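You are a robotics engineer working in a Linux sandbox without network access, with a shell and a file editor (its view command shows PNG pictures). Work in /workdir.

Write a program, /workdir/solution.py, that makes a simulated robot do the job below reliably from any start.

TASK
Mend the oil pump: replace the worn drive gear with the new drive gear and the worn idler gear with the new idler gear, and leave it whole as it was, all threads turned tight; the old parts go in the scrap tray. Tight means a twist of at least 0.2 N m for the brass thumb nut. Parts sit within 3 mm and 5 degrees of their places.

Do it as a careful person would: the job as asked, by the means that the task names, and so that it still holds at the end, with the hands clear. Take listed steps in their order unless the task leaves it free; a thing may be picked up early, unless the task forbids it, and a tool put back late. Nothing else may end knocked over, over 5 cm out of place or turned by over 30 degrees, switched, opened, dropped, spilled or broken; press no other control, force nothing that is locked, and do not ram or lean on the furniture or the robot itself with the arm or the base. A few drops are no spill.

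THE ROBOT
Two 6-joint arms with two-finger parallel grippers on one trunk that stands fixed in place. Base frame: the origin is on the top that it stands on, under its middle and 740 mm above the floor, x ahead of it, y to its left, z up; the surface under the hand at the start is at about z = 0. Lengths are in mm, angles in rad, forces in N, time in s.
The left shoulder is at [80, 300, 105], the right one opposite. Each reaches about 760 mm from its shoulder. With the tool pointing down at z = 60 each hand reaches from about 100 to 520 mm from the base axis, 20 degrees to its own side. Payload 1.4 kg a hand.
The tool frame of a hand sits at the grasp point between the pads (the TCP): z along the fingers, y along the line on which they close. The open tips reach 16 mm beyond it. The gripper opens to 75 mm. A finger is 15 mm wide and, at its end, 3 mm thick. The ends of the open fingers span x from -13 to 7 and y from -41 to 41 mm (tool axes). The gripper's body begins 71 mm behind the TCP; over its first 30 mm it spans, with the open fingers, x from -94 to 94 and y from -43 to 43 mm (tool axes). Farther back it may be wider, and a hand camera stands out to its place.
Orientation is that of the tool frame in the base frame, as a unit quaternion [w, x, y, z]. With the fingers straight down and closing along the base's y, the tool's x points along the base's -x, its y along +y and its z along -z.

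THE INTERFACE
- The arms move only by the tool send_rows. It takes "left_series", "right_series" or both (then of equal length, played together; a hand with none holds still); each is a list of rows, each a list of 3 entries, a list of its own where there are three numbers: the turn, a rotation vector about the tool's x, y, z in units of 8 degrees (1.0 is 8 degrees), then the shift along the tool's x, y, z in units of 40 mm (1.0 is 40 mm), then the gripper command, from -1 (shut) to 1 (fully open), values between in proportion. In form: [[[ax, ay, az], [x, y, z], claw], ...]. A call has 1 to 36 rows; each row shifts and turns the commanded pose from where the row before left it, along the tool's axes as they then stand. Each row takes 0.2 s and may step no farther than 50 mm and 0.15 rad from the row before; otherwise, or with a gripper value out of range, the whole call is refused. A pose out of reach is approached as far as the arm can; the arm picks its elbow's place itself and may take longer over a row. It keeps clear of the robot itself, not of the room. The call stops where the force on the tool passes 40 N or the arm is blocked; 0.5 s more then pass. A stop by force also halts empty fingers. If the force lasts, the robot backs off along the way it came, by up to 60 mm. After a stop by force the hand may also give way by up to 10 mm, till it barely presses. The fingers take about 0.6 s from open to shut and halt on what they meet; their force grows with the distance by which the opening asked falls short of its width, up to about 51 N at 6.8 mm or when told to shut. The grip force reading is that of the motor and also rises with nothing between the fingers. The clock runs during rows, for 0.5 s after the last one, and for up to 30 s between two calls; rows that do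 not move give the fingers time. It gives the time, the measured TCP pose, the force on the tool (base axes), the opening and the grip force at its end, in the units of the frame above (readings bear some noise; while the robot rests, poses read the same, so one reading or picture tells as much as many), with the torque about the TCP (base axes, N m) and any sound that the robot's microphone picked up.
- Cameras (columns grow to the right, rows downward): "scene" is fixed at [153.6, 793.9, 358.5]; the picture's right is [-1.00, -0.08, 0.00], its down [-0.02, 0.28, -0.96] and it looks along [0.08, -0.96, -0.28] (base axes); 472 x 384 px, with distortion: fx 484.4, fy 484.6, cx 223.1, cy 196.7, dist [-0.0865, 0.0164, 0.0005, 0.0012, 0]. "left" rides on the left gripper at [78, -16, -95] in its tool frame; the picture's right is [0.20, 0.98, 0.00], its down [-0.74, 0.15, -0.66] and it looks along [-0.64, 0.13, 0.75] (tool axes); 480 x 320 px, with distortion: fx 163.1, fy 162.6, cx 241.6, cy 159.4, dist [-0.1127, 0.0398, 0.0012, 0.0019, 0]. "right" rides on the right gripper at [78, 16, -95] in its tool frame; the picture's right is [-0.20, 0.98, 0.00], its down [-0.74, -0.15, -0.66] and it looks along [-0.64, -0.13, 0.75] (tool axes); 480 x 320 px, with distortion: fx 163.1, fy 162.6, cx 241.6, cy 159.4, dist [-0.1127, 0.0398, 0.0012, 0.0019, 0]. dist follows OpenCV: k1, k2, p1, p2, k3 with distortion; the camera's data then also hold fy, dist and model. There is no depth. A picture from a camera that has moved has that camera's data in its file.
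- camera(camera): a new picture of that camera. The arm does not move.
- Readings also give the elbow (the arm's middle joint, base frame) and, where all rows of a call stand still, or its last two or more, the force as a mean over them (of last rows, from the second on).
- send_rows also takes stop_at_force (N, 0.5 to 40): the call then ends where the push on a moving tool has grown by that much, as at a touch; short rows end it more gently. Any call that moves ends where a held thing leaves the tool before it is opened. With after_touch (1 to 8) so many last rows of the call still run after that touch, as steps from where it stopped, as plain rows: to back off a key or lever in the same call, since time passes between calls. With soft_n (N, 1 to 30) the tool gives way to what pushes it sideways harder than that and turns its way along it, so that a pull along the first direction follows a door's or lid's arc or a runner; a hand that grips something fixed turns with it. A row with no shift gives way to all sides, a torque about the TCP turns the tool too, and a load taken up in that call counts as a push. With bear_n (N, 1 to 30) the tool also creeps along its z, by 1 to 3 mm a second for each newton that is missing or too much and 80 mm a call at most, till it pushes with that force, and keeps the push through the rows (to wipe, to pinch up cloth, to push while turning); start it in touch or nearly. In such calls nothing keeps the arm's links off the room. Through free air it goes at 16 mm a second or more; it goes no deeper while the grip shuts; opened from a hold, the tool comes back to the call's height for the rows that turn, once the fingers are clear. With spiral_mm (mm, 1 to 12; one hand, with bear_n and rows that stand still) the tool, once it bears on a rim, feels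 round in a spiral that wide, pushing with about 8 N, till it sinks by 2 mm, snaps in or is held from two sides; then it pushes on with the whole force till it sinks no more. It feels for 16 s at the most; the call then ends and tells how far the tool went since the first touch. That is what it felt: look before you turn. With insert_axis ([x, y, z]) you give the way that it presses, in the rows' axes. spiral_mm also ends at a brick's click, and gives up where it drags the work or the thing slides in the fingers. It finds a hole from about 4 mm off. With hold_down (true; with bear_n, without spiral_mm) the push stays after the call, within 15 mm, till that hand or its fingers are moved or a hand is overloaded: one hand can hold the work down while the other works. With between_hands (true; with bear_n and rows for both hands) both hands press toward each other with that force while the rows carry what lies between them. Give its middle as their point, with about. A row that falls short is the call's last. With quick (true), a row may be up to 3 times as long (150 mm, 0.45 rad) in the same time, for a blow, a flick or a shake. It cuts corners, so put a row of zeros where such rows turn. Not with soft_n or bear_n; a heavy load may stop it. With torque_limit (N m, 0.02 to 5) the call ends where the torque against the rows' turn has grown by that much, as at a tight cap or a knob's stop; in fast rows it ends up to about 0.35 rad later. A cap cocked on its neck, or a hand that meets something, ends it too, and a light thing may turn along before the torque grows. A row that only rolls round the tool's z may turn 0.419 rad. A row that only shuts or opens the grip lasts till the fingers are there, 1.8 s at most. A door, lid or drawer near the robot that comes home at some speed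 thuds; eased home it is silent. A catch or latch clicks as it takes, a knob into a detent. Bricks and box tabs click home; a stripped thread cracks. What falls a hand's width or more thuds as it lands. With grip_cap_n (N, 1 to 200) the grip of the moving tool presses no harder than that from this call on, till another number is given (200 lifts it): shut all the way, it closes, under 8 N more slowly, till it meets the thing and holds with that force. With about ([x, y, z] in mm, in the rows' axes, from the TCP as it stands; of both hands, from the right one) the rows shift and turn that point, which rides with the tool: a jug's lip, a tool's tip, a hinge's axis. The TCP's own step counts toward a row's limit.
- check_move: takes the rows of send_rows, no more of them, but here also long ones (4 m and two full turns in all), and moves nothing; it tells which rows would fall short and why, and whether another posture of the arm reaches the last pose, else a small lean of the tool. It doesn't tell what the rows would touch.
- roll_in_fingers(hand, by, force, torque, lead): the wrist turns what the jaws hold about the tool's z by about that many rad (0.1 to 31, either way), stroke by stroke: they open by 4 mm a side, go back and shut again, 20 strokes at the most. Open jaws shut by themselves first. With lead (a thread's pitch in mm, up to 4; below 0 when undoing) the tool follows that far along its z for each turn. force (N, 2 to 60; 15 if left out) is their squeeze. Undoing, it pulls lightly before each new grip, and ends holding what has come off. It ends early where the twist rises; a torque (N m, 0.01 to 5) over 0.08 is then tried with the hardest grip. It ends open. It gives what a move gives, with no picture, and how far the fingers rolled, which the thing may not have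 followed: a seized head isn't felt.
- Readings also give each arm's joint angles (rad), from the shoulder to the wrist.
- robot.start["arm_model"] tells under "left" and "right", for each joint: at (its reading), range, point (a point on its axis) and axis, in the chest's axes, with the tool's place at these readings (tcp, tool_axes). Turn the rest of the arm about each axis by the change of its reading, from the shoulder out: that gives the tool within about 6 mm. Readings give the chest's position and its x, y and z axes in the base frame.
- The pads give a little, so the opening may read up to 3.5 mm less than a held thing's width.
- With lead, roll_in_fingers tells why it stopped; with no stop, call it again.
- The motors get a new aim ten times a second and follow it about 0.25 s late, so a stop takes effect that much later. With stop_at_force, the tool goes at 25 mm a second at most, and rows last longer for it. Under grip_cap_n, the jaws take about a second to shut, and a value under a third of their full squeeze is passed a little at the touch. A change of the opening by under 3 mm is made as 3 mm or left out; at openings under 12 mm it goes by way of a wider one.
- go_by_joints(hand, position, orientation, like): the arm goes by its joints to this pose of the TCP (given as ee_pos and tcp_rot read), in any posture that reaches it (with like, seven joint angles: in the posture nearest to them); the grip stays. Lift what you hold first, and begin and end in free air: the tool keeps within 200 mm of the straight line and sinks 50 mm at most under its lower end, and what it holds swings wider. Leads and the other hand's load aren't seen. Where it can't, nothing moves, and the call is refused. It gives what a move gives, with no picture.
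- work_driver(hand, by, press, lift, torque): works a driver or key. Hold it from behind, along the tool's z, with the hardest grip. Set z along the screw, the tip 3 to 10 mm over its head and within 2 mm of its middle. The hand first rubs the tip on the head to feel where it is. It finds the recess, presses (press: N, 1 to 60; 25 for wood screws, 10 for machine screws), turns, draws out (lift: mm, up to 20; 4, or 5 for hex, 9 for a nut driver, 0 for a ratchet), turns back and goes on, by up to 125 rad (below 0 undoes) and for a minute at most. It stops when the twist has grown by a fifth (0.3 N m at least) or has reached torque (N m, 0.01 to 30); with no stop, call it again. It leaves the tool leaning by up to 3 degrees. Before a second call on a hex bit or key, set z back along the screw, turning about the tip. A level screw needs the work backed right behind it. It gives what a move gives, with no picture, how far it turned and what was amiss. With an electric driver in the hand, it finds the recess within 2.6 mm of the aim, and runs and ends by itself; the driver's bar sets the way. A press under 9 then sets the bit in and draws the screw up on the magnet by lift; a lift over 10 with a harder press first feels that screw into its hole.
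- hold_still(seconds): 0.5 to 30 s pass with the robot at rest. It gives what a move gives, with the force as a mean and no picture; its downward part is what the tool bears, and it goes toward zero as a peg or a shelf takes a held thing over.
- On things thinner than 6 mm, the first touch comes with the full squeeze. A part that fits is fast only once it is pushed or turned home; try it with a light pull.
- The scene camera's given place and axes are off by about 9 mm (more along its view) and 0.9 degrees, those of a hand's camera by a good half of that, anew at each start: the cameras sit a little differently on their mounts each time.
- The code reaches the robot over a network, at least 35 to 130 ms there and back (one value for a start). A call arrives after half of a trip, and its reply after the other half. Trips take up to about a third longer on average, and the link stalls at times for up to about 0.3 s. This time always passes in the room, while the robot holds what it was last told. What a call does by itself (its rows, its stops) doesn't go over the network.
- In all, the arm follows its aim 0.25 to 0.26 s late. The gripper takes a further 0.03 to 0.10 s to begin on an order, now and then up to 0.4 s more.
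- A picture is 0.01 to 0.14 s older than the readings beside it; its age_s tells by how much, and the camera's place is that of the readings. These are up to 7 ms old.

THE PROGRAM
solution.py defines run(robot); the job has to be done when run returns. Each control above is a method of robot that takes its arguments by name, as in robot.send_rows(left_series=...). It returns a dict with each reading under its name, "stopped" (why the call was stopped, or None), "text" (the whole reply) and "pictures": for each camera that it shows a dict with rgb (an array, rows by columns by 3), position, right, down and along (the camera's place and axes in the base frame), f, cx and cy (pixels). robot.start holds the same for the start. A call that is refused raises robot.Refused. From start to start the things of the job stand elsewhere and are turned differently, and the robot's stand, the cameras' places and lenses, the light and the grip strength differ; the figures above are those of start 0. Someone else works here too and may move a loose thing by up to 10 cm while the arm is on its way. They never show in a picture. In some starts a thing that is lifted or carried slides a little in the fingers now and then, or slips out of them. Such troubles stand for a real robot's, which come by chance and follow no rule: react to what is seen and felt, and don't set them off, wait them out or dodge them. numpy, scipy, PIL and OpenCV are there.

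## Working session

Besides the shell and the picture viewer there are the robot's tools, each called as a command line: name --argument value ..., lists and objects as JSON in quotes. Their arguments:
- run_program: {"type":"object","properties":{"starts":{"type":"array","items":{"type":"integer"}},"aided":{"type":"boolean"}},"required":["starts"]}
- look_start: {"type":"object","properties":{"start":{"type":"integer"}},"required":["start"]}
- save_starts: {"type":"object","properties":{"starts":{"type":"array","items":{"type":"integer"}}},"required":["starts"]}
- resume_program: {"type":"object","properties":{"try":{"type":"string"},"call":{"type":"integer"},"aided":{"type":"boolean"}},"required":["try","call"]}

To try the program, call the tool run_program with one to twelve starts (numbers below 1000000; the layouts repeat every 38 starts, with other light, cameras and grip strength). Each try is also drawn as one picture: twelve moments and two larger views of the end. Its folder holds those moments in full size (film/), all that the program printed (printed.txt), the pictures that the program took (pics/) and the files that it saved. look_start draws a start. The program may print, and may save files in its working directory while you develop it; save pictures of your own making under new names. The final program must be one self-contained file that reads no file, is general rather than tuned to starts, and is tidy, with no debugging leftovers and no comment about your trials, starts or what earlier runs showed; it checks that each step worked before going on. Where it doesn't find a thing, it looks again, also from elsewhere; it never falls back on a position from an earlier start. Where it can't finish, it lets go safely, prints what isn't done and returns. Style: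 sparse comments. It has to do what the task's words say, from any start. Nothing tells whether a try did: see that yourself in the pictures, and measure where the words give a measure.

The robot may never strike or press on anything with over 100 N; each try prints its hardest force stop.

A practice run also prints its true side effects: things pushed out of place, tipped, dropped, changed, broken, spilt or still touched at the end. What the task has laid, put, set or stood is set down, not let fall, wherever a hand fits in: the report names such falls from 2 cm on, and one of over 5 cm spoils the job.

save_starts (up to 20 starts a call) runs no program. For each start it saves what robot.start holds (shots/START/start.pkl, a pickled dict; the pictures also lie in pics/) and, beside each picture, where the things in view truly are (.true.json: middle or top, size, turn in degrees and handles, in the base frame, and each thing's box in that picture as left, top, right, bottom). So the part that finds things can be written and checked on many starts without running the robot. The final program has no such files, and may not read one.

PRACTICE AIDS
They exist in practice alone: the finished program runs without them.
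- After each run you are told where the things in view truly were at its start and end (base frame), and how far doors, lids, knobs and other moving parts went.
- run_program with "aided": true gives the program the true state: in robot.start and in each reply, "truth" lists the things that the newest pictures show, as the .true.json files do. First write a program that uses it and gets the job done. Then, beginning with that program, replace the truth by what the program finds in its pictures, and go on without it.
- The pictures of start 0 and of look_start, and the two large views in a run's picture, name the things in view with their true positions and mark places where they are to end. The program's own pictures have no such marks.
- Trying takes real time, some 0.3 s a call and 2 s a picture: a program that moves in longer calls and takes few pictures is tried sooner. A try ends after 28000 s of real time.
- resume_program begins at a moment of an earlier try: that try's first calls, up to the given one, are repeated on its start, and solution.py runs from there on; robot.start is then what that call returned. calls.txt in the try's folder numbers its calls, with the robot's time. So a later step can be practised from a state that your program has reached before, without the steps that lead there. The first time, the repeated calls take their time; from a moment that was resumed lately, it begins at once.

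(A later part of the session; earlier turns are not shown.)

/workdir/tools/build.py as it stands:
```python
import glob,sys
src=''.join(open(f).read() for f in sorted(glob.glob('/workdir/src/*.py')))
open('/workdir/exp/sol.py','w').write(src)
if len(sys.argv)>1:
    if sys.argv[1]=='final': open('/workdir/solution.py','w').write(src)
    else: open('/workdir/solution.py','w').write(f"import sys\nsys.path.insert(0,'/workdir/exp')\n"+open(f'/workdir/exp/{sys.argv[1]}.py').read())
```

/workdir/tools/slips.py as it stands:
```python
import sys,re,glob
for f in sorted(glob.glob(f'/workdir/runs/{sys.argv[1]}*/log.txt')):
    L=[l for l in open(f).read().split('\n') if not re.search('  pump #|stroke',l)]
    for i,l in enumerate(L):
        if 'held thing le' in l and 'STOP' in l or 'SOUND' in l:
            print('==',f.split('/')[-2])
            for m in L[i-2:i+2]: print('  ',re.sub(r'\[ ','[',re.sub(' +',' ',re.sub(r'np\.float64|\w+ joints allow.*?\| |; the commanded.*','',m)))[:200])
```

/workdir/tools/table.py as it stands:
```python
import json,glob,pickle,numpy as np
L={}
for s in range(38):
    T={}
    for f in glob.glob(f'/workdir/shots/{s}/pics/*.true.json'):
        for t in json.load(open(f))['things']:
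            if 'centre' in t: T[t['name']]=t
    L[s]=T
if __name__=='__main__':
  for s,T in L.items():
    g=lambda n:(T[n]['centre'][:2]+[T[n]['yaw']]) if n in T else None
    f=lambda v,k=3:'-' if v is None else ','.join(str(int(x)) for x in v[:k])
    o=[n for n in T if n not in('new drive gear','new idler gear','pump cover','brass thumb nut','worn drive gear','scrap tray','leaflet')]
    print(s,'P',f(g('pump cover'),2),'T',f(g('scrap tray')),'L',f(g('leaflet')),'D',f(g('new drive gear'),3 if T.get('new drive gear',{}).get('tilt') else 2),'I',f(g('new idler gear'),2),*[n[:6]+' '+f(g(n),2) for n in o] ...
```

```bash
cd /workdir && cat src/j_job.py; cat exp/y.py exp/dbg.py; cat solution.py
```

```text
# ---------------------------------------------------------------- the job

class Job(Handling):
    """The steps of the repair, each tried again after a mishap."""

    TRIES = 6

    def __init__(self, robot):
        super().__init__(robot)
        self.nuts = [Thing("thumb nut", "nut", frame([0, y, NUT_SEAT])) for y in STUDS]
        self.cover = Thing("cover", "cover", frame([0, 0, DECK]))
        self.worn, self.new = ([Thing(f"{state} {kind} gear", kind, frame([0, y, GEAR_SEAT])) for kind, y in BORES.items()]
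                               for state in ("worn", "new"))
        self.things += [*self.nuts, self.cover, *self.worn, *self.new]

    def steps(self):
        return ([("find the pump, the tray and the new gears", self.take_stock, None)]
                + [("unscrew a thumb nut", self.unscrew, nut) for nut in self.nuts]
                + [("take the cover off", self.uncover, self.cover)]
                + [(f"scrap the {gear.name}", self.scrap, gear) for gear in self.worn]
                + [(f"fit the {gear.name}", self.fit_gear, gear) for gear in self.new]
                + [("put the cover on", self.fit_cover, self.cover)]
                + [("screw a thumb nut tight", self.screw_on, nut) for nut in self.nuts])

    def work(self):
        steps = self.steps()
        while steps and self.attempt(*steps[0]):
            steps.pop(0)
        self.attempt("clear the hands", self.withdraw, None)
        print("Not done: " + "; ".join(step[0] for step in steps) if steps else "The pump is mended.")

    def attempt(self, title, step, thing):
        for again in range(self.TRIES):
            try:
                if again:
                    self.recover()
                step(thing)
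                return True
            except (Trouble, self.robot.Refused) as trouble:
                print(f"Trying to {title}: {trouble}")
        return False

    def recover(self):
        """Frees the working hand: it sets down what it holds, and rises."""
        arm = self.active
        if arm and self.held_by(arm):
            self.park(arm)
        elif arm:
            arm.grip(min(max(arm.width + 14, arm.opening), OPEN))
            arm.move(shifted(arm.pose, max(130 - arm.pose[2, 3], 0) * UP), 10)

    def withdraw(self, _):
        self.recover()
        if self.active:
            self.cross(self.active, self.home(self.active))

    def take_stock(self, _):
        if not self.survey:
            for arm in self.arms:
                self.must(arm, arm.move(pointing([250, arm.chain.foot[1], 160], 0, -0.1)))
            for arm in self.arms:
                self.use(arm)
                if arm.find_mount() < 0.6:
                    print(f"The {arm.side} camera shows its fingers poorly.")
            shots = self.look_round()
            self.survey = survey_pump(self.arms, shots)
            if not self.survey:
                raise Trouble("cannot find the pump")
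            for thing in (*self.nuts, self.cover, *self.worn):
                thing.set(self.survey.pose @ thing.seat, self.survey)
            self.fixtures += [shape for pose in find_leaflet(shots) for shape in placed(LEAFLET, pose)]
            self.plain = (in_all(shots, 2, texture) < 0.45) & (in_all(shots, 2, colour) < 0.5)
            self.busy = blobs(in_all(shots, 15, texture), 14)
            self.search([self.tray], shots)
            self.search(self.new, shots)
        for things in ([self.tray], self.new):
            if any(thing.lost for thing in things):
                self.find(*(thing for thing in things if thing.lost))
        self.sort_gears()

    def sort_gears(self):
        """Swaps the new gears' names if their shafts show that they were mixed up."""
        drive, idler = self.new
        mixed = drive.long_shaft < idler.long_shaft and self.survey not in (drive.anchor, idler.anchor)
        for key in ("anchor", "local", "lost", "misses", "long_shaft") if mixed else ():
            vars(drive)[key], vars(idler)[key] = vars(idler)[key], vars(drive)[key]
        return mixed

    # ------------------------------------------------------------ nuts

    def strokes(self, arm, nut):
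        """The widest range of headings through which an arm can turn a nut on its stud."""
        seat, shapes = self.survey.pose @ nut.seat, self.shapes(nut)
        headings = arm.bearing(seat[:3, 3]) + np.arange(-2.2, 2.3, 0.2)
        costs = [self.cost(arm, [nut.grasp(heading, 0, shifted(seat, z * UP)) for z in (1, 16)], nut.width + 14, shapes)
                 for heading in headings]
        runs = [[heading for heading, _ in run] for fine, run in
                itertools.groupby(zip(headings, costs), lambda pair: pair[1] < 4) if fine]
        run = max(runs, key=len, default=[0.0])
        spare = max(run[-1] - run[0] - 3.6, 0) / 2
        return run[0] + spare, run[-1] - spare

    def arc(self, arm, nut, start, end, rise=0.0, rate=0.35):
        """Joint readings that roll the hand about a nut on its stud, from one heading to another."""
        path = [None]
        for share in np.linspace(0, 1, int(abs(end - start) / rate) + 2)[1:]:
            pose = shifted(nut.pose, share * rise * UP)
            path.append(arm.solve(nut.grasp(start + share * (end - start), 0, pose), path[-1]))
        return path[1:]

    def regrip(self, arm, nut, start, end, closed=0.0):
        path = self.arc(arm, nut, start, end, rate=0.4)
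        self.must(arm, arm.follow([self.opening(nut), *path, path[-1], closed], ease=False, quick=True))
        if abs(arm.width - nut.width + 0.5) > 3.5:
            raise Trouble("the fingers did not close on the nut")

    def comes_off(self, arm):
        """A light pull on the nut in the fingers."""
        before = arm.pose
        self.must(arm, arm.press([shifted(before, 8 * UP)], 4))
        return arm.pose[2, 3] - before[2, 3] > 2.8

    def unscrew(self, nut):
        if nut.lost:
            self.find(nut)
        if nut.anchor is not self.survey:
            return
        ranges = {arm: self.strokes(arm, nut) for arm in self.arms}
        arm = max(self.arms, key=lambda each: np.ptp(ranges[each]) - each.reach(nut.pose[:3, 3]) / 150)
        low, high = ranges[arm]
        if high - low < 0.7:
            raise Trouble("no room to turn the nut")
        self.close_on(nut, Grasp(0, arm, (low + high) / 2, 0.0))
        start, rise = (low + high) / 2, PITCH / (2 * np.pi)
        while nut.local[2, 3] < NUT_SEAT + 16:
            self.must(arm, arm.follow(self.arc(arm, nut, start, high, (high - start) * rise), quick=True))
            nut.local = shifted(nut.local, (high - start) * rise * UP)
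            if nut.local[2, 3] > NUT_SEAT + 5.5 and self.comes_off(arm):
                nut.local = shifted(nut.local, 6 * UP)
                self.lift(arm, nut, 18)
                return self.park(arm)
            start = low
            nut.local[2, 3] = min(nut.local[2, 3], STUD_TOP - 1.5)
            self.regrip(arm, nut, high, low)
        raise Trouble("the nut does not come off")

    def start_nut(self, nut):
        """Sets a nut on its stud and turns it till the thread holds. Returns the arm."""
        def after(arm, held):
            return 6 - np.ptp(self.strokes(arm, nut)) if np.ptp(self.strokes(arm, nut)) > 1.5 else np.inf

        arm = self.fetch(nut, after, (0.0,))
        low, high = self.strokes(arm, nut)

        def tool(z, heading=high, shift=0):
            yaw = yaw_of(pointing([0, 0, 0], heading) @ nut.local)
            return upright(apply(self.survey.pose, [0, nut.seat[1, 3], z]) + shift, yaw) @ inv(nut.local)

        self.travel(arm, tool(118))
        self.look_over(arm)
        arm.relax()
        for _ in range(4):
            self.must(arm, arm.move(tool(107), 8))
            self.look_over(arm)
            shift = arm.settle(tool(100), 0.7, nut.local[:3, 3])
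            self.must(arm, arm.press([tool(91, high, shift)]))
            path = [arm.q]
            for heading in np.linspace(high, low, int((high - low) / 0.14) + 2)[1:]:
                path.append(arm.solve(tool(91.5, heading, shift), path[-1]))
            self.must(arm, arm.follow(path[1:], ease=False))
            if not self.comes_off(arm):
                arm.load = 0.0
                nut.set(self.survey.pose @ frame([0, nut.seat[1, 3], STUD_TOP - 2 - PITCH * (high - low) / 6.3]), self.survey)
                arm.relax()
                return arm
            self.must(arm, arm.move(tool(107, low), 8))
        raise Trouble("the nut does not take the thread")

    def screw_on(self, nut):
        if nut.lost:
            self.find(nut)
        if nut.anchor is self.survey:
            arm = max(self.arms, key=lambda each: np.ptp(self.strokes(each, nut)))
            low, high = self.strokes(arm, nut)
            self.close_on(nut, Grasp(0, arm, low, 0.0))
        else:
            arm = self.start_nut(nut)
            low, high = self.strokes(arm, nut)
        sink = PITCH * (high - low) / (2 * np.pi)
        for _ in range(int(12 / sink)):
            self.regrip(arm, nut, low, high, nut.width - 4.5)  # so light that the pads slip once the nut is down
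            self.must(arm, arm.follow(self.arc(arm, nut, high, low, -sink, 0.25), ease=False, quick=True))
            nut.local[2, 3] = max(nut.local[2, 3] - sink, NUT_SEAT)
            if arm.twist > 0.2 and self.tighten(arm, nut, low, min(low + 1.5, high)):
                return
        raise Trouble("the nut does not come tight")

    def tighten(self, arm, nut, low, high):
        """Turns a nut on in small steps till the twist is well over what is asked."""
        self.regrip(arm, nut, low, high)
        twists = []
        for q in self.arc(arm, nut, high, low, rate=0.1):
            self.must(arm, arm.follow([q], ease=False))
            twists.append(arm.twist)
            if twists[-1] > 0.45 or len(twists) > 3 and min(twists[-4:]) > 0.33:
                arm.grip(self.opening(nut))
                self.must(arm, arm.move(shifted(arm.pose, 25 * UP), 8))
                nut.local = nut.seat.copy()
                return True
        return False

    # ------------------------------------------------------------ cover and gears

    def look_over(self, arm):
        self.sight_held(self.sight_pump(arm.look()))

    def over_seat(self, thing):
        """A held thing's pose from its seat."""
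        return inv(self.survey.pose @ thing.seat) @ thing.pose

    def seated(self, thing):
        """Whether a thing is in its place in the pump. Looks for it if it is lost."""
        if thing.lost:
            self.find(thing)
        return thing.anchor is self.survey and norm(self.over_seat(thing)[:3, 3]) < 2.5

    def uncover(self, cover):
        if cover.lost:
            self.find(cover)
        if cover.anchor is self.survey:
            self.park(self.fetch(cover, lambda arm, held: self.placing(cover, arm, held, 0.0, [arm])[0]))

    def scrap(self, gear):
        def placing(arm, held):
            options, shapes = [(np.inf, None)], self.shapes(gear)
            heading = np.arctan2(*inv(held)[1::-1, 1]) - np.pi / 2
            for x, y, turn in itertools.product((-30, 30), (-18, 18), (-0.8, 0, 0.8)):
                place = apply(self.tray.pose, [x, y, 4])
                pose = upright(place, arm.bearing(place) + turn - heading)
                near = sum(max(70 - norm(place - other.pose[:3, 3]), 0) for other in self.worn if other.anchor is self.tray)
                options.append((self.cost(arm, [pose @ inv(held)], gear.width + 24, shapes) + near / 10, pose))
            return min(options, key=lambda pair: pair[0])

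        if self.tray.lost:
            self.find(self.tray)
        if gear.anchor is not self.tray:
            arm = self.fetch(gear, lambda arm, held: placing(arm, held)[0])
            self.travel(arm, shifted(placing(arm, gear.local)[1] @ inv(gear.local), 80 * UP))
            self.sight(arm, self.tray, 10)
            self.put(arm, placing(arm, gear.local)[1], self.tray)

    def fit_gear(self, gear):
        """Puts a gear in tipped, so that one side of the pocket's rim guides it, with its teeth in the other's gaps."""
        out = np.array([0, np.sign(gear.seat[1, 3]), 0])
        mates = [yaw_of(other.local) for other in self.new if other.anchor is self.survey and other is not gear]
        phase = TOOTH / 2 - sum(mates)

        def tool(held, yaw, z, aside=0.0, tip=0.0):
            face = frame([0, gear.seat[1, 3], DECK + z] + aside * out, rot(np.cross(UP, out) * tip) @ spin(yaw))
            return self.survey.pose @ face @ frame(-STUB * UP) @ inv(held)

        def best_yaw(arm, held):
            ways = [(yaw, [tool(held, yaw, 6, -4, 0.105), tool(held, yaw, -10), tool(held, yaw, -20)])
                    for yaw in phase + TOOTH * np.arange(10)]
            return min((self.cost(arm, way, gear.width + 17, self.shapes(gear)), yaw) for yaw, way in ways)

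        if self.seated(gear):
            return
        arm = self.fetch(gear, lambda arm, held: best_yaw(arm, held)[0])
        if self.sort_gears():
            raise Trouble("this is the other gear")
        yaw, shift = best_yaw(arm, gear.local)[1], np.zeros(3)

        def at(*place):
            return shifted(tool(gear.local, yaw + twist, *place), shift)

        twist = 0.0
        self.travel(arm, at(55))
        self.look_over(arm)
        self.must(arm, arm.move(at(25), 10))
        arm.relax()
        self.look_over(arm)
        for twist in (0.0, 0.0, 0.08, -0.08, 0.16, -0.16, 0.3):
            shift = np.zeros(3)
            self.must(arm, arm.move(at(14, -4, 0.105), 6))
            self.look_over(arm)
            shift = arm.settle(at(6, -4, 0.105), 1.2, apply(gear.local, STUB * UP)) * [1, 1, 0.5]
            self.must(arm, arm.press([at(-2.5, -4, 0.105)]))
            self.must(arm, arm.press([at(-3.5, 4, 0.105)], 1.5))
            self.must(arm, arm.press([at(-10, 1.5)], 1.5))
            if self.over_seat(gear)[2, 3] < 20:
                self.must(arm, arm.press([at(-31)], 3))
            arm.relax()
            if self.over_seat(gear)[2, 3] < 3:
                self.look_over(arm)
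                turned = yaw_of(self.over_seat(gear))
                self.let_go(arm, self.survey, 30)
                gear.local = gear.seat @ upright([0, 0, 0], turned)
                return
            self.must(arm, arm.move(at(8), 4))
        raise Trouble(f"the {gear.name} does not go in")

    def fit_cover(self, cover):
        def tool(held, z):
            return self.survey.pose @ frame(z * UP) @ inv(held)

        def after(arm, held):
            return self.cost(arm, [tool(held, z) for z in (DECK + 3, 108)], OPEN, self.shapes(cover))

        if self.seated(cover):
            return
        arm = self.fetch(cover, after)
        self.travel(arm, tool(cover.local, 125))
        self.look_over(arm)
        arm.relax()
        for _ in range(6):
            self.must(arm, arm.move(tool(cover.local, 113), 5))
            self.look_over(arm)
            shift = arm.settle(tool(cover.local, 106), 0.7, cover.local[:3, 3])
            self.must(arm, arm.press([shifted(tool(cover.local, 90), shift)]))
            if self.over_seat(cover)[2, 3] < 25:
                self.must(arm, arm.press([shifted(tool(cover.local, DECK - 6), shift)], 3))
            arm.relax()
            if self.over_seat(cover)[2, 3] < 2.5:
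                self.let_go(arm, self.survey, 45)
                cover.local = cover.seat
                return
        raise Trouble("the cover does not go on")


def run(robot):
    Job(robot).work()
from dbg import *
Job.TRIES=4
@guarded
def run(rec): go(rec)
"""Development only: logs the job's inner steps."""
import sol,harness,time,os,sys
from sol import *
from harness import *
def R(): return harness.REC
OUT=[]
def log(*a):
    r=R();t=r.last['time_s'] if r.last else 0
    s=f'[{r.n} {t:.0f}] '+' '.join(str(x) for x in a)
    open('log.txt','a').write(s+'\n')
def P(pose): return np.r_[pose[:3,3],np.degrees(pose[:2,2]),np.degrees(yaw_of(pose))].round(1)
def truth(thing):
    key={'nut':'nut','cover':'cover','tray':'tray'}.get(thing.kind,thing.name)
    L=[t for t in getattr(R(),'raw_truth',[]) if key in t['name'] and 'centre' in t]
    if not L: return ''
    t=min(L,key=lambda t:norm(np.array(t['centre'][:2])-thing.pose[:2,3]))
    return f"T{t['centre'][:2]} z{t['foot_top_z'][0]} y{t['yaw']} t{t['tilt']}"
def wrap_m(cls,name,after=None,before=None):
    o=getattr(cls,name)
    def f(*a,**k):
        if before: before(*a,**k)
        t=time.time();r=o(*a,**k)
        if after: after(r,time.time()-t,*a,**k)
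        return r
    setattr(cls,name,f)
STATE={}
def keep(r,t,arm):
    j=STATE.get('job');rec=R()
    import cv2
    rec.keep(STATE.get('step',''),r,q=r.q,side=arm.side,width=r.width,tool=r.tool,
             things=[(x.name,x.kind,x.pose,x.lost,type(x.anchor).__name__) for x in j.things],pump=j.survey.pose if j.survey else None)
    rec.shots[-1]['truth']=None
wrap_m(Arm,'look',keep)
LIKES=[]
ol=sol.likeness
def lk(p,v): r=ol(p,v);LIKES.append(r);return r
sol.likeness=lk
def L():
    s=' '.join(f'{x:.2f}' for x in LIKES[-4:]);LIKES.clear();return s
N=lambda:f'#{len(R().shots)-1}'
o_s=Survey.sight
def sg(s,shot,*a,**k):
    b=shot.refresh().tool.copy();r=o_s(s,shot,*a,**k)
    if STATE['job'].survey: log('  pump',N(),f'{r:.2f}',(gap(b,shot.tool)*DEG).round(1))
    return r
Survey.sight=sg
o_h=Finding.sight
def hs(j,arm,thing,doubt):
    b=thing.pose;LIKES.clear()
    try: return o_h(j,arm,thing,doubt)
    finally:
        if thing.anchor is not j.survey: log('  sight',N(),thing.name,L(),P(thing.pose),'d',(thing.pose-b)[:3,3].round(1),truth(thing))
Finding.sight=hs
o_hh=Finding.sight_held
def hh(j,shot):
    arm=shot.arm;t=j.held_by(arm);b=t.local;LIKES.clear();o_hh(j,shot);log('  held',N(),L(),t.local[:3,3].round(1),'d',(gap(b,t.local)*DEG).round(1),'at',P(t.pose),'w',arm.width,truth(t))
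Finding.sight_held=hh
o_r=sol.recognise
def rg(thing,place,shots,others,tilt):
    t=time.time();r=o_r(thing,place,shots,others,tilt)
    log('  recognise',N(),thing.name,tilt,place,f'{r[0]:.2f}',P(r[1]),f'{time.time()-t:.1f}s');return r
sol.recognise=rg
wrap_m(Finding,'search_pump',lambda r,t,j,thing,*a:log(' search_pump',N(),thing.name,'lost' if thing.lost else P(thing.local),f'{max(LIKES or [0]):.2f}',truth(thing)),lambda *a:LIKES.clear())
wrap_m(Job,'sort_gears',lambda r,t,j:log(' sort',r,[round(g.long_shaft,2) for g in j.new]))
wrap_m(Handling,'choose',lambda r,t,j,thing,*a:log(' choose',thing.name,r and (round(r.cost,1),r.arm.side,round(r.turn,2),r.lean),f'{t:.1f}s'))
wrap_m(Handling,'put',before=lambda j,arm,pose,*a:log(' put',arm.side,pose is not None and P(pose)))
wrap_m(Handling,'let_go',before=lambda j,arm,*a:log(' let go',P(j.held_by(arm).pose),arm.force))
wrap_m(Handling,'close_on',lambda r,t,j,thing,g:log(' closed',thing.name,g.arm.width,(apply(inv(g.arm.pose)@thing.pose,thing.hold*UP)-PINCH).round(1)))
wrap_m(Job,'strokes',lambda r,t,j,arm,nut:log('  strokes',arm.side,np.round(r,1)))
wrap_m(Job,'comes_off',lambda r,t,j,arm:log('  pull',r,arm.pose[2,3].round(1),arm.force))
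def pressed(r,t,arm,poses,*a,**k):
    j=STATE['job'];h=j.held_by(arm)
    if h and h.seat is not None and norm(j.over_seat(h)[:2,3])<20: log('   press',P(j.over_seat(h)),arm.force)
wrap_m(Arm,'press',pressed)
def sent(r,t,arm,*a,**k):
    if not r: log('   STOP',arm.side,P(arm.pose),arm.force,arm.reply[arm.side+'_torque'],extra(arm.reply)[-230:])
    elif 'heard' in arm.reply['text'] or 'sound' in arm.reply['text']: log('   SOUND',extra(arm.reply)[-200:])
wrap_m(Arm,'send',sent)
wrap_m(Job,'tighten',lambda r,t,j,arm,nut,*a:log('  tighten',r,[e[3][arm.side+'_torque'][2] for e in R().log[-10:] if e[1]=='send_rows']))
wrap_m(Job,'regrip',before=lambda j,arm,nut,*a:log('   stroke end',arm.twist,arm.force,'grip',arm.reply[arm.side+'_grip_force'],arm.width,'z',nut.local[2,3].round(1),truth(nut)))
def begin(j,title,step,thing):
    STATE['job']=j;STATE['step']=title;log('STEP',title)
    k=STATE['k']=STATE.get('k',-1)+1
    pickle.dump((R().n,j),open(f'ck_{k}.pkl','wb'))
wrap_m(Job,'attempt',before=begin)
def pr(*a): print(*a);log('PRINT',*a)
sol.print=pr
def go(rec,run=None,first=0,last=99):
    j=rec.restore(run,first) if run else Job(rec)
    STATE['job']=j;STATE['k']=first-1
    steps=j.steps()[first:last+1];j.steps=lambda:steps
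    Job.__getstate__=lambda s:{k:v for k,v in s.__dict__.items() if k!='steps'}
    t=time.process_time();j.work();print('sim',rec.last['time_s'],'calls',rec.n,'pics',len(rec.shots),'cpu',round(time.process_time()-t))
import sys
sys.path.insert(0,'/workdir/exp')
from dbg import *
Job.TRIES=4
@guarded
def run(rec): go(rec)
```

```bash
cd /workdir && python3 tools/build.py y && cat solution.py && ls runs | tail -5 && python3 tools/table.py
```

```text
import sys
sys.path.insert(0,'/workdir/exp')
from dbg import *
Job.TRIES=4
@guarded
def run(rec): go(rec)
033_start25
033_start27
033_start3
033_start4
033_start8
0 P 270,-100 T 203,-424,-101 L 521,-12,-102 D 261,268 I 192,-234
1 P 270,-100 T 233,-331,-60 L 545,32,-109 D 348,29 I 347,-171
2 P 170,-150 T 272,-419,-53 L 408,-43,-84 D 85,141 I 96,-9
3 P 220,-50 T 356,-298,-72 L 513,37,-90 D 296,327 I 44,84
4 P 320,-150 T 236,-354,-88 L 616,-80,-84 D 445,-9 I 435,191 exhaus 60,-550
5 P 320,-150 T 252,-371,-120 L 572,-133,-70 D 436,199 I 208,-112 exhaus 60,-550
6 P 320,-150 T 286,-469,-113 L 587,-204,-111 D 214,126 I 303,17 exhaus 60,-550
7 P 170,-100 T 255,-353,-115 L 518,8,-98 D 324,87 I 97,18
8 P 270,-100 T 227,-405,-73 L 574,-116,-78 D 318,149 I 305,-190
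9 P 320,-100 T 243,-336,-83 L 578,-108,-76 D 262,120 I 387,12 exhaus 60,-500
10 P 220,0 T 274,-277,-121 L 558,-73,-92 D 370,206 I 149,178
11 P 320,-150 T 263,-376,-97 L 624,-23,-72 D 411,233 I 420,66 exhaus 60,-550
12 P 170,-100 T 228,-403,-69 L 411,-69,-87 D 125,30,7 I 112,-80
13 P 270,-100 T 245,-361,-73 L 557,-110,-100 D 383,80 I 230,274
14 P 220,0 T 240,-258,-78 L 543,87,-86 D - I 325,70
15 P 220,-50 T 299,-317,-71 L 513,24,-96 D 265,327 I 98,101
16 P 320,-150 T 275,-388,-115 L 576,-206,-98 D 231,-183 I - exhaus 60,-550
17 P 170,-100 T 238,-338,-60 L 530,-186,-86 D 3,90 I 84,72
18 P 220,-50 T 244,-373,-112 L 545,-166,-76 D 357,137 I 138,143
19 P 220,-50 T 239,-243,14 L 547,3,-95 D 315,219 I 180,62
20 P 270,-150 T 300,-428,-88 L 603,-182,-95 D 327,-13 I 126,68
21 P 220,0 T 217,-215,-59 L 545,118,-79 D 248,349 I 113,29
22 P 320,-100 T 339,-421,-80 L 625,-159,-94 D 284,41 I 421,219 exhaus 60,-500
23 P 270,-100 T 319,-327,-92 L 534,-71,-81 D 267,282 I 181,-211
24 P 220,-50 T 267,-345,-127 L 587,-47,-90 D 337,228 I 96,54
25 P 270,-100 T 229,-412,-121 L 594,-200,-87 D 492,118 I 407,197
26 P 220,-150 T 367,-460,-107 L 488,-107,-103 D 314,-76 I 301,241 exhaus -40,-550
27 P 220,50 T 357,-265,-61 L 494,146,-83 D 296,-45,175 I -
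28 P 120,-100 T 211,-373,-88 L 418,-66,-83 D 253,264 I 213,7
29 P 220,50 T 281,-210,-92 L 529,171,-73 D 326,13 I 124,-33
30 P 270,-100 T 238,-315,-85 L 514,-1,-94 D 310,248 I 228,222
31 P 220,50 T 356,-233,-86 L 591,23,-89 D 397,35 I 333,168
32 P 220,0 T 241,-330,-105 L 527,-113,-78 D 158,193 I 94,11
33 P 170,50 T 287,-156,-113 L 536,-13,-87 D 301,92 I 308,406
34 P 220,-50 T 366,-271,-99 L 588,23,-91 D 388,155 I 236,84
35 P 270,-100 T 269,-348,-61 L 634,-25,-87 D 401,237 I 356,9
36 P 220,-50 T 221,-382,-104 L 450,-173,-91 D 330,86 I 433,229 exhaus -40,-450
37 P 270,-100 T 261,-400,-50 L 626,-39,-89 D 368,163,-66 I 193,118
```

run_program --starts '[4,3,12]' --aided true

```text
start 4: the program ran to its end; ended at 3211 s after 1038 calls; force stops 0; side effects: none; picture: runs/034_start4/film.png
truly, at the start (base frame, mm): new drive gear middle [445.0, -9.0, 34.0], turned -60.0 degrees; new idler gear middle [435.0, 191.0, 25.0], turned -113.0 degrees; pump cover middle [320.0, -150.0, 79.0], turned -90.0 degrees; brass thumb nut middle [320.0, -88.0, 95.0], turned -90.0 degrees; brass thumb nut middle [320.0, -212.0, 95.0], turned -90.0 degrees; worn drive gear middle [320.0, -134.0, 69.0], turned -90.0 degrees; scrap tray top [236.0, -354.0, 4.0], turned -88.0 degrees; scrap tray middle [236.0, -354.0, 15.0], turned -88.0 degrees; leaflet middle [616.0, -80.0, 133.0], turned -84.0 degrees; exhaust valve box middle [60.0, -550.0, 14.0], turned -96.0 degrees
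truly, at the end (base frame, mm): new drive gear middle [416.0, 17.0, 19.0], turned 1.0 degrees; new idler gear middle [435.0, 191.0, 25.0], turned -113.0 degrees; pump cover middle [431.0, -324.0, 9.0], turned 151.0 degrees; brass thumb nut middle [191.0, -145.0, 8.0], turned 18.0 degrees; worn drive gear middle [219.0, -327.0, 38.0], turned 127.0 degrees; scrap tray top [236.0, -354.0, 4.0], turned -88.0 degrees; scrap tray middle [236.0, -354.0, 15.0], turned -88.0 degrees; exhaust valve box middle [60.0, -550.0, 14.0], turned -96.0 degrees
Trying to unscrew a thumb nut: the right arm was stopped: stopped in row 13 (right hand): the held thing left the tool; the commanded pose is now the measured one
Trying to scrap the worn idler gear: the worn idler gear slipped out
Trying to scrap the worn idler gear: cannot find the worn idler gear
Trying to scrap the worn idler gear: cannot find the worn idler gear
Trying to scrap the worn idler gear: cannot find the worn idler gear
Not done: scrap the worn idler gear; fit the new drive gear; fit the new idler gear; put the cover on; screw a thumb nut tight; screw a thumb nut tight
sim 3210.5 calls 1038 pics 328 cpu 1139

start 3: the program ran to its end; ended at 1373 s after 607 calls; force stops 0; side effects: none; picture: runs/034_start3/film.png
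truly, at the start (base frame, mm): new drive gear middle [296.0, 327.0, 34.0], turned 125.0 degrees; new idler gear middle [44.0, 84.0, 25.0], turned 158.0 degrees; pump cover middle [220.0, -50.0, 79.0], turned -90.0 degrees; brass thumb nut middle [220.0, 12.0, 95.0], turned -90.0 degrees; brass thumb nut middle [220.0, -112.0, 95.0], turned -90.0 degrees; worn drive gear middle [220.0, -34.0, 69.0], turned -90.0 degrees; scrap tray top [356.0, -298.0, 4.0], turned -72.0 degrees; scrap tray middle [356.0, -298.0, 15.0], turned -72.0 degrees; leaflet middle [513.0, 37.0, 133.0], turned -90.0 degrees
truly, at the end (base frame, mm): new drive gear middle [220.0, -34.0, 69.0], turned 55.0 degrees; pump cover middle [220.0, -50.0, 79.0], turned -90.0 degrees; brass thumb nut middle [220.0, 12.0, 95.0], turned -78.0 degrees; brass thumb nut middle [220.0, -112.0, 95.0], turned 40.0 degrees; worn drive gear middle [332.0, -273.0, 38.0], turned 173.0 degrees; worn idler gear middle [385.0, -320.0, 29.0], turned -148.0 degrees; scrap tray top [356.0, -298.0, 4.0], turned -72.0 degrees; scrap tray middle [356.0, -298.0, 15.0], turned -72.0 degrees; exhaust valve box middle [-40.0, -450.0, 14.0], turned -96.0 degrees
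Trying to unscrew a thumb nut: the right arm was stopped: stopped in row 8 (right hand): the held thing left the tool; the commanded pose is now the measured one
Trying to scrap the worn idler gear: the worn idler gear slipped out
Trying to fit the new idler gear: the new idler gear is not where it was
Trying to put the cover on: the cover slipped out
The pump is mended.
sim 1373.0 calls 607 pics 146 cpu 213

start 12: the program ran to its end; ended at 760 s after 283 calls; force stops 0; side effects: none; picture: runs/034_start12/film.png
truly, at the start (base frame, mm): new drive gear middle [125.0, 30.0, 19.0], turned 7.0 degrees; new idler gear middle [112.0, -80.0, 25.0], turned -165.0 degrees; pump cover middle [170.0, -100.0, 79.0], turned -90.0 degrees; brass thumb nut middle [170.0, -38.0, 95.0], turned -90.0 degrees; brass thumb nut middle [170.0, -162.0, 95.0], turned -90.0 degrees; worn drive gear middle [170.0, -84.0, 69.0], turned -90.0 degrees; scrap tray top [228.0, -403.0, 4.0], turned -69.0 degrees; scrap tray middle [228.0, -403.0, 15.0], turned -69.0 degrees; leaflet middle [411.0, -69.0, 133.0], turned -87.0 degrees
truly, at the end (base frame, mm): new drive gear middle [123.0, 31.0, 18.0], turned 11.0 degrees; pump cover middle [115.0, -505.0, 9.0], turned 158.0 degrees; brass thumb nut middle [371.0, -366.0, 8.0], turned -166.0 degrees; brass thumb nut middle [248.0, -247.0, 8.0], turned -50.0 degrees; worn drive gear middle [200.0, -384.0, 38.0], turned -164.0 degrees; worn idler gear middle [258.0, -428.0, 29.0], turned -170.0 degrees; scrap tray top [228.0, -403.0, 4.0], turned -69.0 degrees; scrap tray middle [228.0, -403.0, 15.0], turned -69.0 degrees; exhaust valve box middle [-90.0, -500.0, 14.0], turned -96.0 degrees; leaflet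 middle [411.0, -69.0, 133.0], turned -87.0 degrees
Trying to fit the new drive gear: the fingers did not close on the new drive gear
Trying to fit the new drive gear: no free way for the left hand
Trying to fit the new drive gear: no free way for the left hand
Trying to fit the new drive gear: no free way for the left hand
Not done: fit the new drive gear; fit the new idler gear; put the cover on; screw a thumb nut tight; screw a thumb nut tight
sim 760.1 calls 283 pics 71 cpu 189
```

```bash
cd /workdir && python3 tools/slips.py 034; cat tools/lg.py; python3 tools/lg.py 034_start4 "STEP scrap the worn idler" 70
```

```text
== 034_start3
   [193 492] pull False 115.8 [1.9 -1.4 -10.5]
   [196 501] pull False 118.7 [1.2 0.1 -3.5]
   [199 508] STOP right [205.9 -134.4 120.9 -1.1 -3.7 57.6] [-1. -0.4 1. ] [0.01, 0.01, 0.0] stopped in row 8 (right hand): the held thing left the tool
   [199 508] PRINT Trying to unscrew a thumb nut: the right arm was stopped: stopped in row 8 (right hand): the held thing left the tool
== 034_start3
   [263 610] choose worn idler gear ((3.2), 'right', (1.18), 0.0) 1.6s
   [272 623] closed worn idler gear 10.8 [0.3 -0.5 0.4]
   [274 626] STOP right [220.9 -71.2 111.3 -0.2 -0. -40.5] [-0.8 -0.8 -1.5] [0.05, 0.02, -0.01] stopped in row 5 (right hand): the held thing left the tool
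   [274 626] PRINT Trying to scrap the worn idler gear: the worn idler gear slipped out
== 034_start3
   [456 1023] closed cover 53.5 [0.1 0.9 0.7]
   [458 1026] held #122 0.60 0.60 0.59 0.39 [-1.5 -0.1 18.9] d [-0.5 -0. -0.2 0.2 -0.1 0.1] at [213.3 -446.4 33.2 0.1 0.6 -159.5] w 53.5 T[223.0, -440.0] z36.0 y112.0 t0
   [460 1029] STOP right [264.5 -392.2 117.5 0.6 0.3 83.6] [-0.6 0.8 -1.1] [0.04, -0.04, -0.07] heard: thud | stopped in row 10 (right hand): the held thing left the tool
   [460 1029] PRINT Trying to put the cover on: the cover slipped out
== 034_start4
   [138 378] pull False 114.2 [2.1 0.3 -4.8]
   [141 385] pull False 114.4 [2.9 -0.4 -2.3]
   [144 393] STOP right [340.4 -96.7 119.7 5.3 -2.5 169.7] [-0.8 -1. -0.8] [0.02, 0.0, 0.01] stopped in row 13 (right hand): the held thing left the tool
   [144 393] PRINT Trying to unscrew a thumb nut: the right arm was stopped: stopped in row 13 (right hand): the held thing left the tool
== 034_start4
   [261 614] closed worn idler gear 10.9 [0.5 -0.1 -1.3]
   [263 617] held #57 0.58 [-1.3 -0.1 51.4] d [-0.7 -0.1 0.2 -0. -0.4 -0.1] at [322.9 -155. 76.6 -0.2 -0.5 1.2] w 10.9 T[321.0, -165.0] z77.0 y-72.0 t0
   [265 620] STOP right [323.7 -177.7 182.7 4.6 1.8 -19.2] [1.2 -0.1 -0.2] [0.03, -0.02, 0.01] stopped in row 5 (right hand): the held thing left the tool
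   [265 620] PRINT Trying to scrap the worn idler gear: the worn idler gear slipped out
import sys,re,glob
run=sys.argv[1];pat=sys.argv[2] if len(sys.argv)>2 else '';n=int(sys.argv[3]) if len(sys.argv)>3 else 40;skip=sys.argv[4] if len(sys.argv)>4 else '  pump #|stroke|pull False'
L=open(glob.glob(f'/workdir/runs/{run}/log.txt')[0]).read().split('\n')
i=next((k for k,l in enumerate(L) if re.search(pat,l)),len(L))
out=[re.sub(r'np\.float64\(([^)]*)\)',r'\1',l) for l in L[i:] if not re.search(skip,l)]
for l in out[:n]: print(re.sub(r'\[ ','[',re.sub(' +',' ',l))[:210])
[252 600] STEP scrap the worn idler gear
[252 600] choose worn idler gear (3.0, 'right', 1.18, 0.0) 0.9s
[261 614] closed worn idler gear 10.9 [0.5 -0.1 -1.3]
[263 617] held #57 0.58 [-1.3 -0.1 51.4] d [-0.7 -0.1 0.2 -0. -0.4 -0.1] at [322.9 -155. 76.6 -0.2 -0.5 1.2] w 10.9 T[321.0, -165.0] z77.0 y-72.0 t0
[265 620] STOP right [323.7 -177.7 182.7 4.6 1.8 -19.2] [1.2 -0.1 -0.2] [0.03, -0.02, 0.01] right joints allow a turn about the tool's z of: [2.793, -1.396] | stopped in row 5 (right hand): the held thing left 
[265 620] PRINT Trying to scrap the worn idler gear: the worn idler gear slipped out
[273 632] search_pump #59 worn idler gear lost 0.11 T[302.0, -189.0] z63.0 y96.0 t93
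[289 670] recognise #64 worn idler gear 0 [344. 60. 0.] 0.05 [356. 56.9 0. -0. 0. 28.6] 1.0s
[289 670] recognise #64 worn idler gear 90 [344. 60. 0.] 0.22 [341.2 87.8 7. -7.8 -56.8 -79.2] 6.7s
[289 670] recognise #64 worn idler gear 128 [344. 60. 0.] 0.19 [332.9 44.8 24.1 8.1 44.4 98.3] 6.8s
[289 670] recognise #64 worn idler gear 38 [344. 60. 0.] 0.17 [340.6 44.9 8.2 30.6 16.6 48.8] 6.1s
[296 708] recognise #66 worn idler gear 0 [292. -280. 4.] 0.03 [279.8 -270.3 5.4 -0. 0. 25.1] 1.0s
[296 708] recognise #66 worn idler gear 90 [292. -280. 4.] 0.19 [281.1 -261.3 20.7 9.9 -56.4 -83.1] 6.1s
[296 708] recognise #66 worn idler gear 128 [292. -280. 4.] 0.23 [304.2 -288.4 33.8 -44.5 8.5 -172.5] 6.3s
[296 708] recognise #66 worn idler gear 38 [292. -280. 4.] 0.12 [274.6 -283.9 0.6 35.4 1.3 1.3] 6.6s
[303 743] recognise #68 worn idler gear 0 [188. -308. 4.] 0.28 [224.6 -310.7 21.9 0. 0. 19.3] 0.6s
[303 743] recognise #68 worn idler gear 90 [188. -308. 4.] 0.34 [173.9 -317.6 34.7 57.3 -1. 17.5] 4.0s
[303 743] recognise #68 worn idler gear 128 [188. -308. 4.] 0.28 [192.5 -328. 42.3 0.1 44.9 105.8] 5.1s
[303 743] recognise #68 worn idler gear 38 [188. -308. 4.] 0.26 [195. -299. 12.9 -0.2 -34.7 -93.1] 4.7s
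[311 775] recognise #70 worn idler gear 0 [284. -276. 4.] 0.05 [296.2 -279.1 9.9 -0. 0. 19.7] 0.8s
[311 775] recognise #70 worn idler gear 90 [284. -276. 4.] 0.09 [279.6 -258.5 25.6 9.2 -56.6 -82.9] 5.6s
[311 775] recognise #70 worn idler gear 128 [284. -276. 4.] 0.19 [304.9 -283.7 29.4 -45.2 0.6 -165.1] 5.9s
[311 775] recognise #70 worn idler gear 38 [284. -276. 4.] 0.17 [275.4 -276.9 11.1 34.6 -7.1 -10.5] 6.0s
[317 804] recognise #72 worn idler gear 0 [276. -208. 8.] 0.12 [295.4 -213.1 17. 0. -0. 3.9] 0.9s
[317 804] recognise #72 worn idler gear 90 [276. -208. 8.] 0.19 [305.8 -202.4 20.5 -57.3 0.6 178.8] 6.4s
[317 804] recognise #72 worn idler gear 128 [276. -208. 8.] 0.20 [279.4 -219.8 44.3 5.7 44.8 84.5] 5.7s
[317 804] recognise #72 worn idler gear 38 [276. -208. 8.] 0.15 [271.6 -226.3 20.8 27. 23. 42.8] 6.1s
[351 895] recognise #86 worn idler gear 0 [288. -276. 4.] 0.05 [284. -278.6 4.9 0. 0. -0.5] 1.0s
[351 895] recognise #86 worn idler gear 90 [288. -276. 4.] 0.22 [279.8 -257.8 23.6 8.7 -56.6 -83.4] 6.2s
[351 895] recognise #86 worn idler gear 128 [288. -276. 4.] 0.18 [304. -278.2 34.7 -44.5 -8.5 -167.3] 6.4s
[351 895] recognise #86 worn idler gear 38 [288. -276. 4.] 0.08 [273. -280.6 2.4 33. -12.1 -21. ] 6.3s
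[357 925] recognise #88 worn idler gear 0 [304. -380. 4.] -0.01 [290.4 -392. 14.8 0. -0. 29.7] 0.7s
[357 925] recognise #88 worn idler gear 90 [304. -380. 4.] 0.13 [317.9 -386.1 31.1 -56.9 -6.7 -152.6] 5.0s
[357 925] recognise #88 worn idler gear 128 [304. -380. 4.] 0.19 [284.1 -416.5 33.3 23.2 38.8 77.3] 5.0s
[357 925] recognise #88 worn idler gear 38 [304. -380. 4.] 0.17 [292.9 -382. 21.1 1.4 -35.9 -89.5] 5.2s
[363 952] recognise #90 worn idler gear 0 [296. -416. 4.] -0.00 [291.3 -407. -3.4 0. -0. 28.3] 0.7s
[363 952] recognise #90 worn idler gear 90 [296. -416. 4.] 0.11 [314.7 -398.9 13.9 -55.2 -15.4 -146.6] 5.1s
[363 952] recognise #90 worn idler gear 128 [296. -416. 4.] 0.18 [286.7 -420.2 25.6 13.6 43.1 73. ] 4.7s
[363 952] recognise #90 worn idler gear 38 [296. -416. 4.] 0.14 [299. -394. -1.9 -22.3 -27.2 -129.7] 5.2s
[369 978] recognise #92 worn idler gear 0 [188. -420. 4.] 0.03 [184. -414.6 0.4 -0. -0. 1.2] 0.6s
[369 978] recognise #92 worn idler gear 90 [188. -420. 4.] 0.22 [170.7 -412.5 13.4 57.2 2.6 22.3] 4.5s
[369 978] recognise #92 worn idler gear 128 [188. -420. 4.] 0.24 [187.3 -429.7 28.8 3.9 45. 83.2] 4.8s
[369 978] recognise #92 worn idler gear 38 [188. -420. 4.] 0.13 [198.5 -402.9 5.3 -0.5 -35.4 -75.3] 5.2s
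[375 1003] recognise #94 worn idler gear 0 [236. -420. 4.] 0.08 [232.4 -418.6 1.8 -0. 0. -1.3] 0.7s
[375 1003] recognise #94 worn idler gear 90 [236. -420. 4.] 0.12 [240.5 -428.5 21.2 -45. 35.5 161.5] 4.9s
[375 1003] recognise #94 worn idler gear 128 [236. -420. 4.] 0.17 [228.2 -431.3 36.7 0.5 45.4 107.3] 5.2s
[375 1003] recognise #94 worn idler gear 38 [236. -420. 4.] 0.13 [237.8 -427.5 4.3 -30.4 17.9 167. ] 5.3s
[381 1031] search_pump #96 worn idler gear lost 0.08 T[302.0, -189.0] z63.0 y96.0 t93
[397 1069] recognise #101 worn idler gear 0 [348. 60. 0.] 0.03 [333.8 63. -0.5 0. -0. 19.6] 0.7s
[397 1069] recognise #101 worn idler gear 90 [348. 60. 0.] 0.16 [340.5 78.2 10.6 -9.4 -56.5 -98.8] 5.0s
[397 1069] recognise #101 worn idler gear 128 [348. 60. 0.] 0.32 [340.1 34.3 26.3 -0.5 45.6 92.8] 5.4s
[397 1069] recognise #101 worn idler gear 38 [348. 60. 0.] 0.14 [344.8 70.3 -9.7 -23.6 -26.4 -134.6] 5.4s
[404 1103] recognise #103 worn idler gear 0 [296. -284. 4.] 0.04 [283.2 -266.8 12.7 0. -0. -1.1] 0.8s
[404 1103] recognise #103 worn idler gear 90 [296. -284. 4.] 0.09 [284.4 -266.1 13.8 21.2 -53.2 -50.4] 5.4s
[404 1103] recognise #103 worn idler gear 128 [296. -284. 4.] 0.20 [302.2 -292.6 30.6 -44.1 9.9 168.3] 5.4s
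[404 1103] recognise #103 worn idler gear 38 [296. -284. 4.] 0.11 [273.3 -287.1 1.5 35.4 -0.9 -3.2] 5.5s
[410 1131] recognise #105 worn idler gear 0 [236. -280. 4.] 0.48 [220. -308.3 21. 0. 0. 19.7] 0.8s
[416 1143] recognise #107 worn idler gear 0 [300. -356. 4.] 0.03 [298.2 -367.6 7.2 0. -0. 2.3] 0.9s
[416 1143] recognise #107 worn idler gear 90 [300. -356. 4.] 0.13 [314.6 -376. 43.4 -57.2 -3.7 -176.2] 5.2s
[416 1143] recognise #107 worn idler gear 128 [300. -356. 4.] 0.13 [283.3 -400.1 61.5 7. 44.6 101. ] 5.3s
[416 1143] recognise #107 worn idler gear 38 [300. -356. 4.] 0.14 [288.4 -360.2 21.1 -5.2 -35. -84. ] 5.8s
[450 1233] recognise #121 worn idler gear 0 [300. -400. 4.] -0.00 [289.8 -403.3 7.5 -0. 0. 7.1] 0.8s
[450 1233] recognise #121 worn idler gear 90 [300. -400. 4.] 0.10 [306.6 -391.6 25.5 -50.5 -27. -132.3] 5.7s
[450 1233] recognise #121 worn idler gear 128 [300. -400. 4.] 0.21 [286.4 -427.7 35. 7.9 44.5 81.9] 5.5s
[450 1233] recognise #121 worn idler gear 38 [300. -400. 4.] 0.16 [288.5 -391.8 12.6 -0.2 -35.5 -72.7] 5.9s
[457 1265] recognise #123 worn idler gear 0 [348. 60. 0.] 0.04 [334.3 65.6 -3.7 -0. -0. 25.8] 0.8s
[457 1265] recognise #123 worn idler gear 90 [348. 60. 0.] 0.18 [340.5 85.2 5. -10.9 -56.2 -83.7] 5.6s
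[457 1265] recognise #123 worn idler gear 128 [348. 60. 0.] 0.28 [339.4 36.6 26.1 -1.3 46.2 106.1] 4.9s
[457 1265] recognise #123 worn idler gear 38 [348. 60. 0.] 0.16 [357.1 70.7 3.9 -6.5 -34.8 -86.7] 5.1s
[464 1300] recognise #125 worn idler gear 0 [292. -280. 4.] 0.00 [288.6 -282. 2.5 0. -0. 8.5] 0.8s
```

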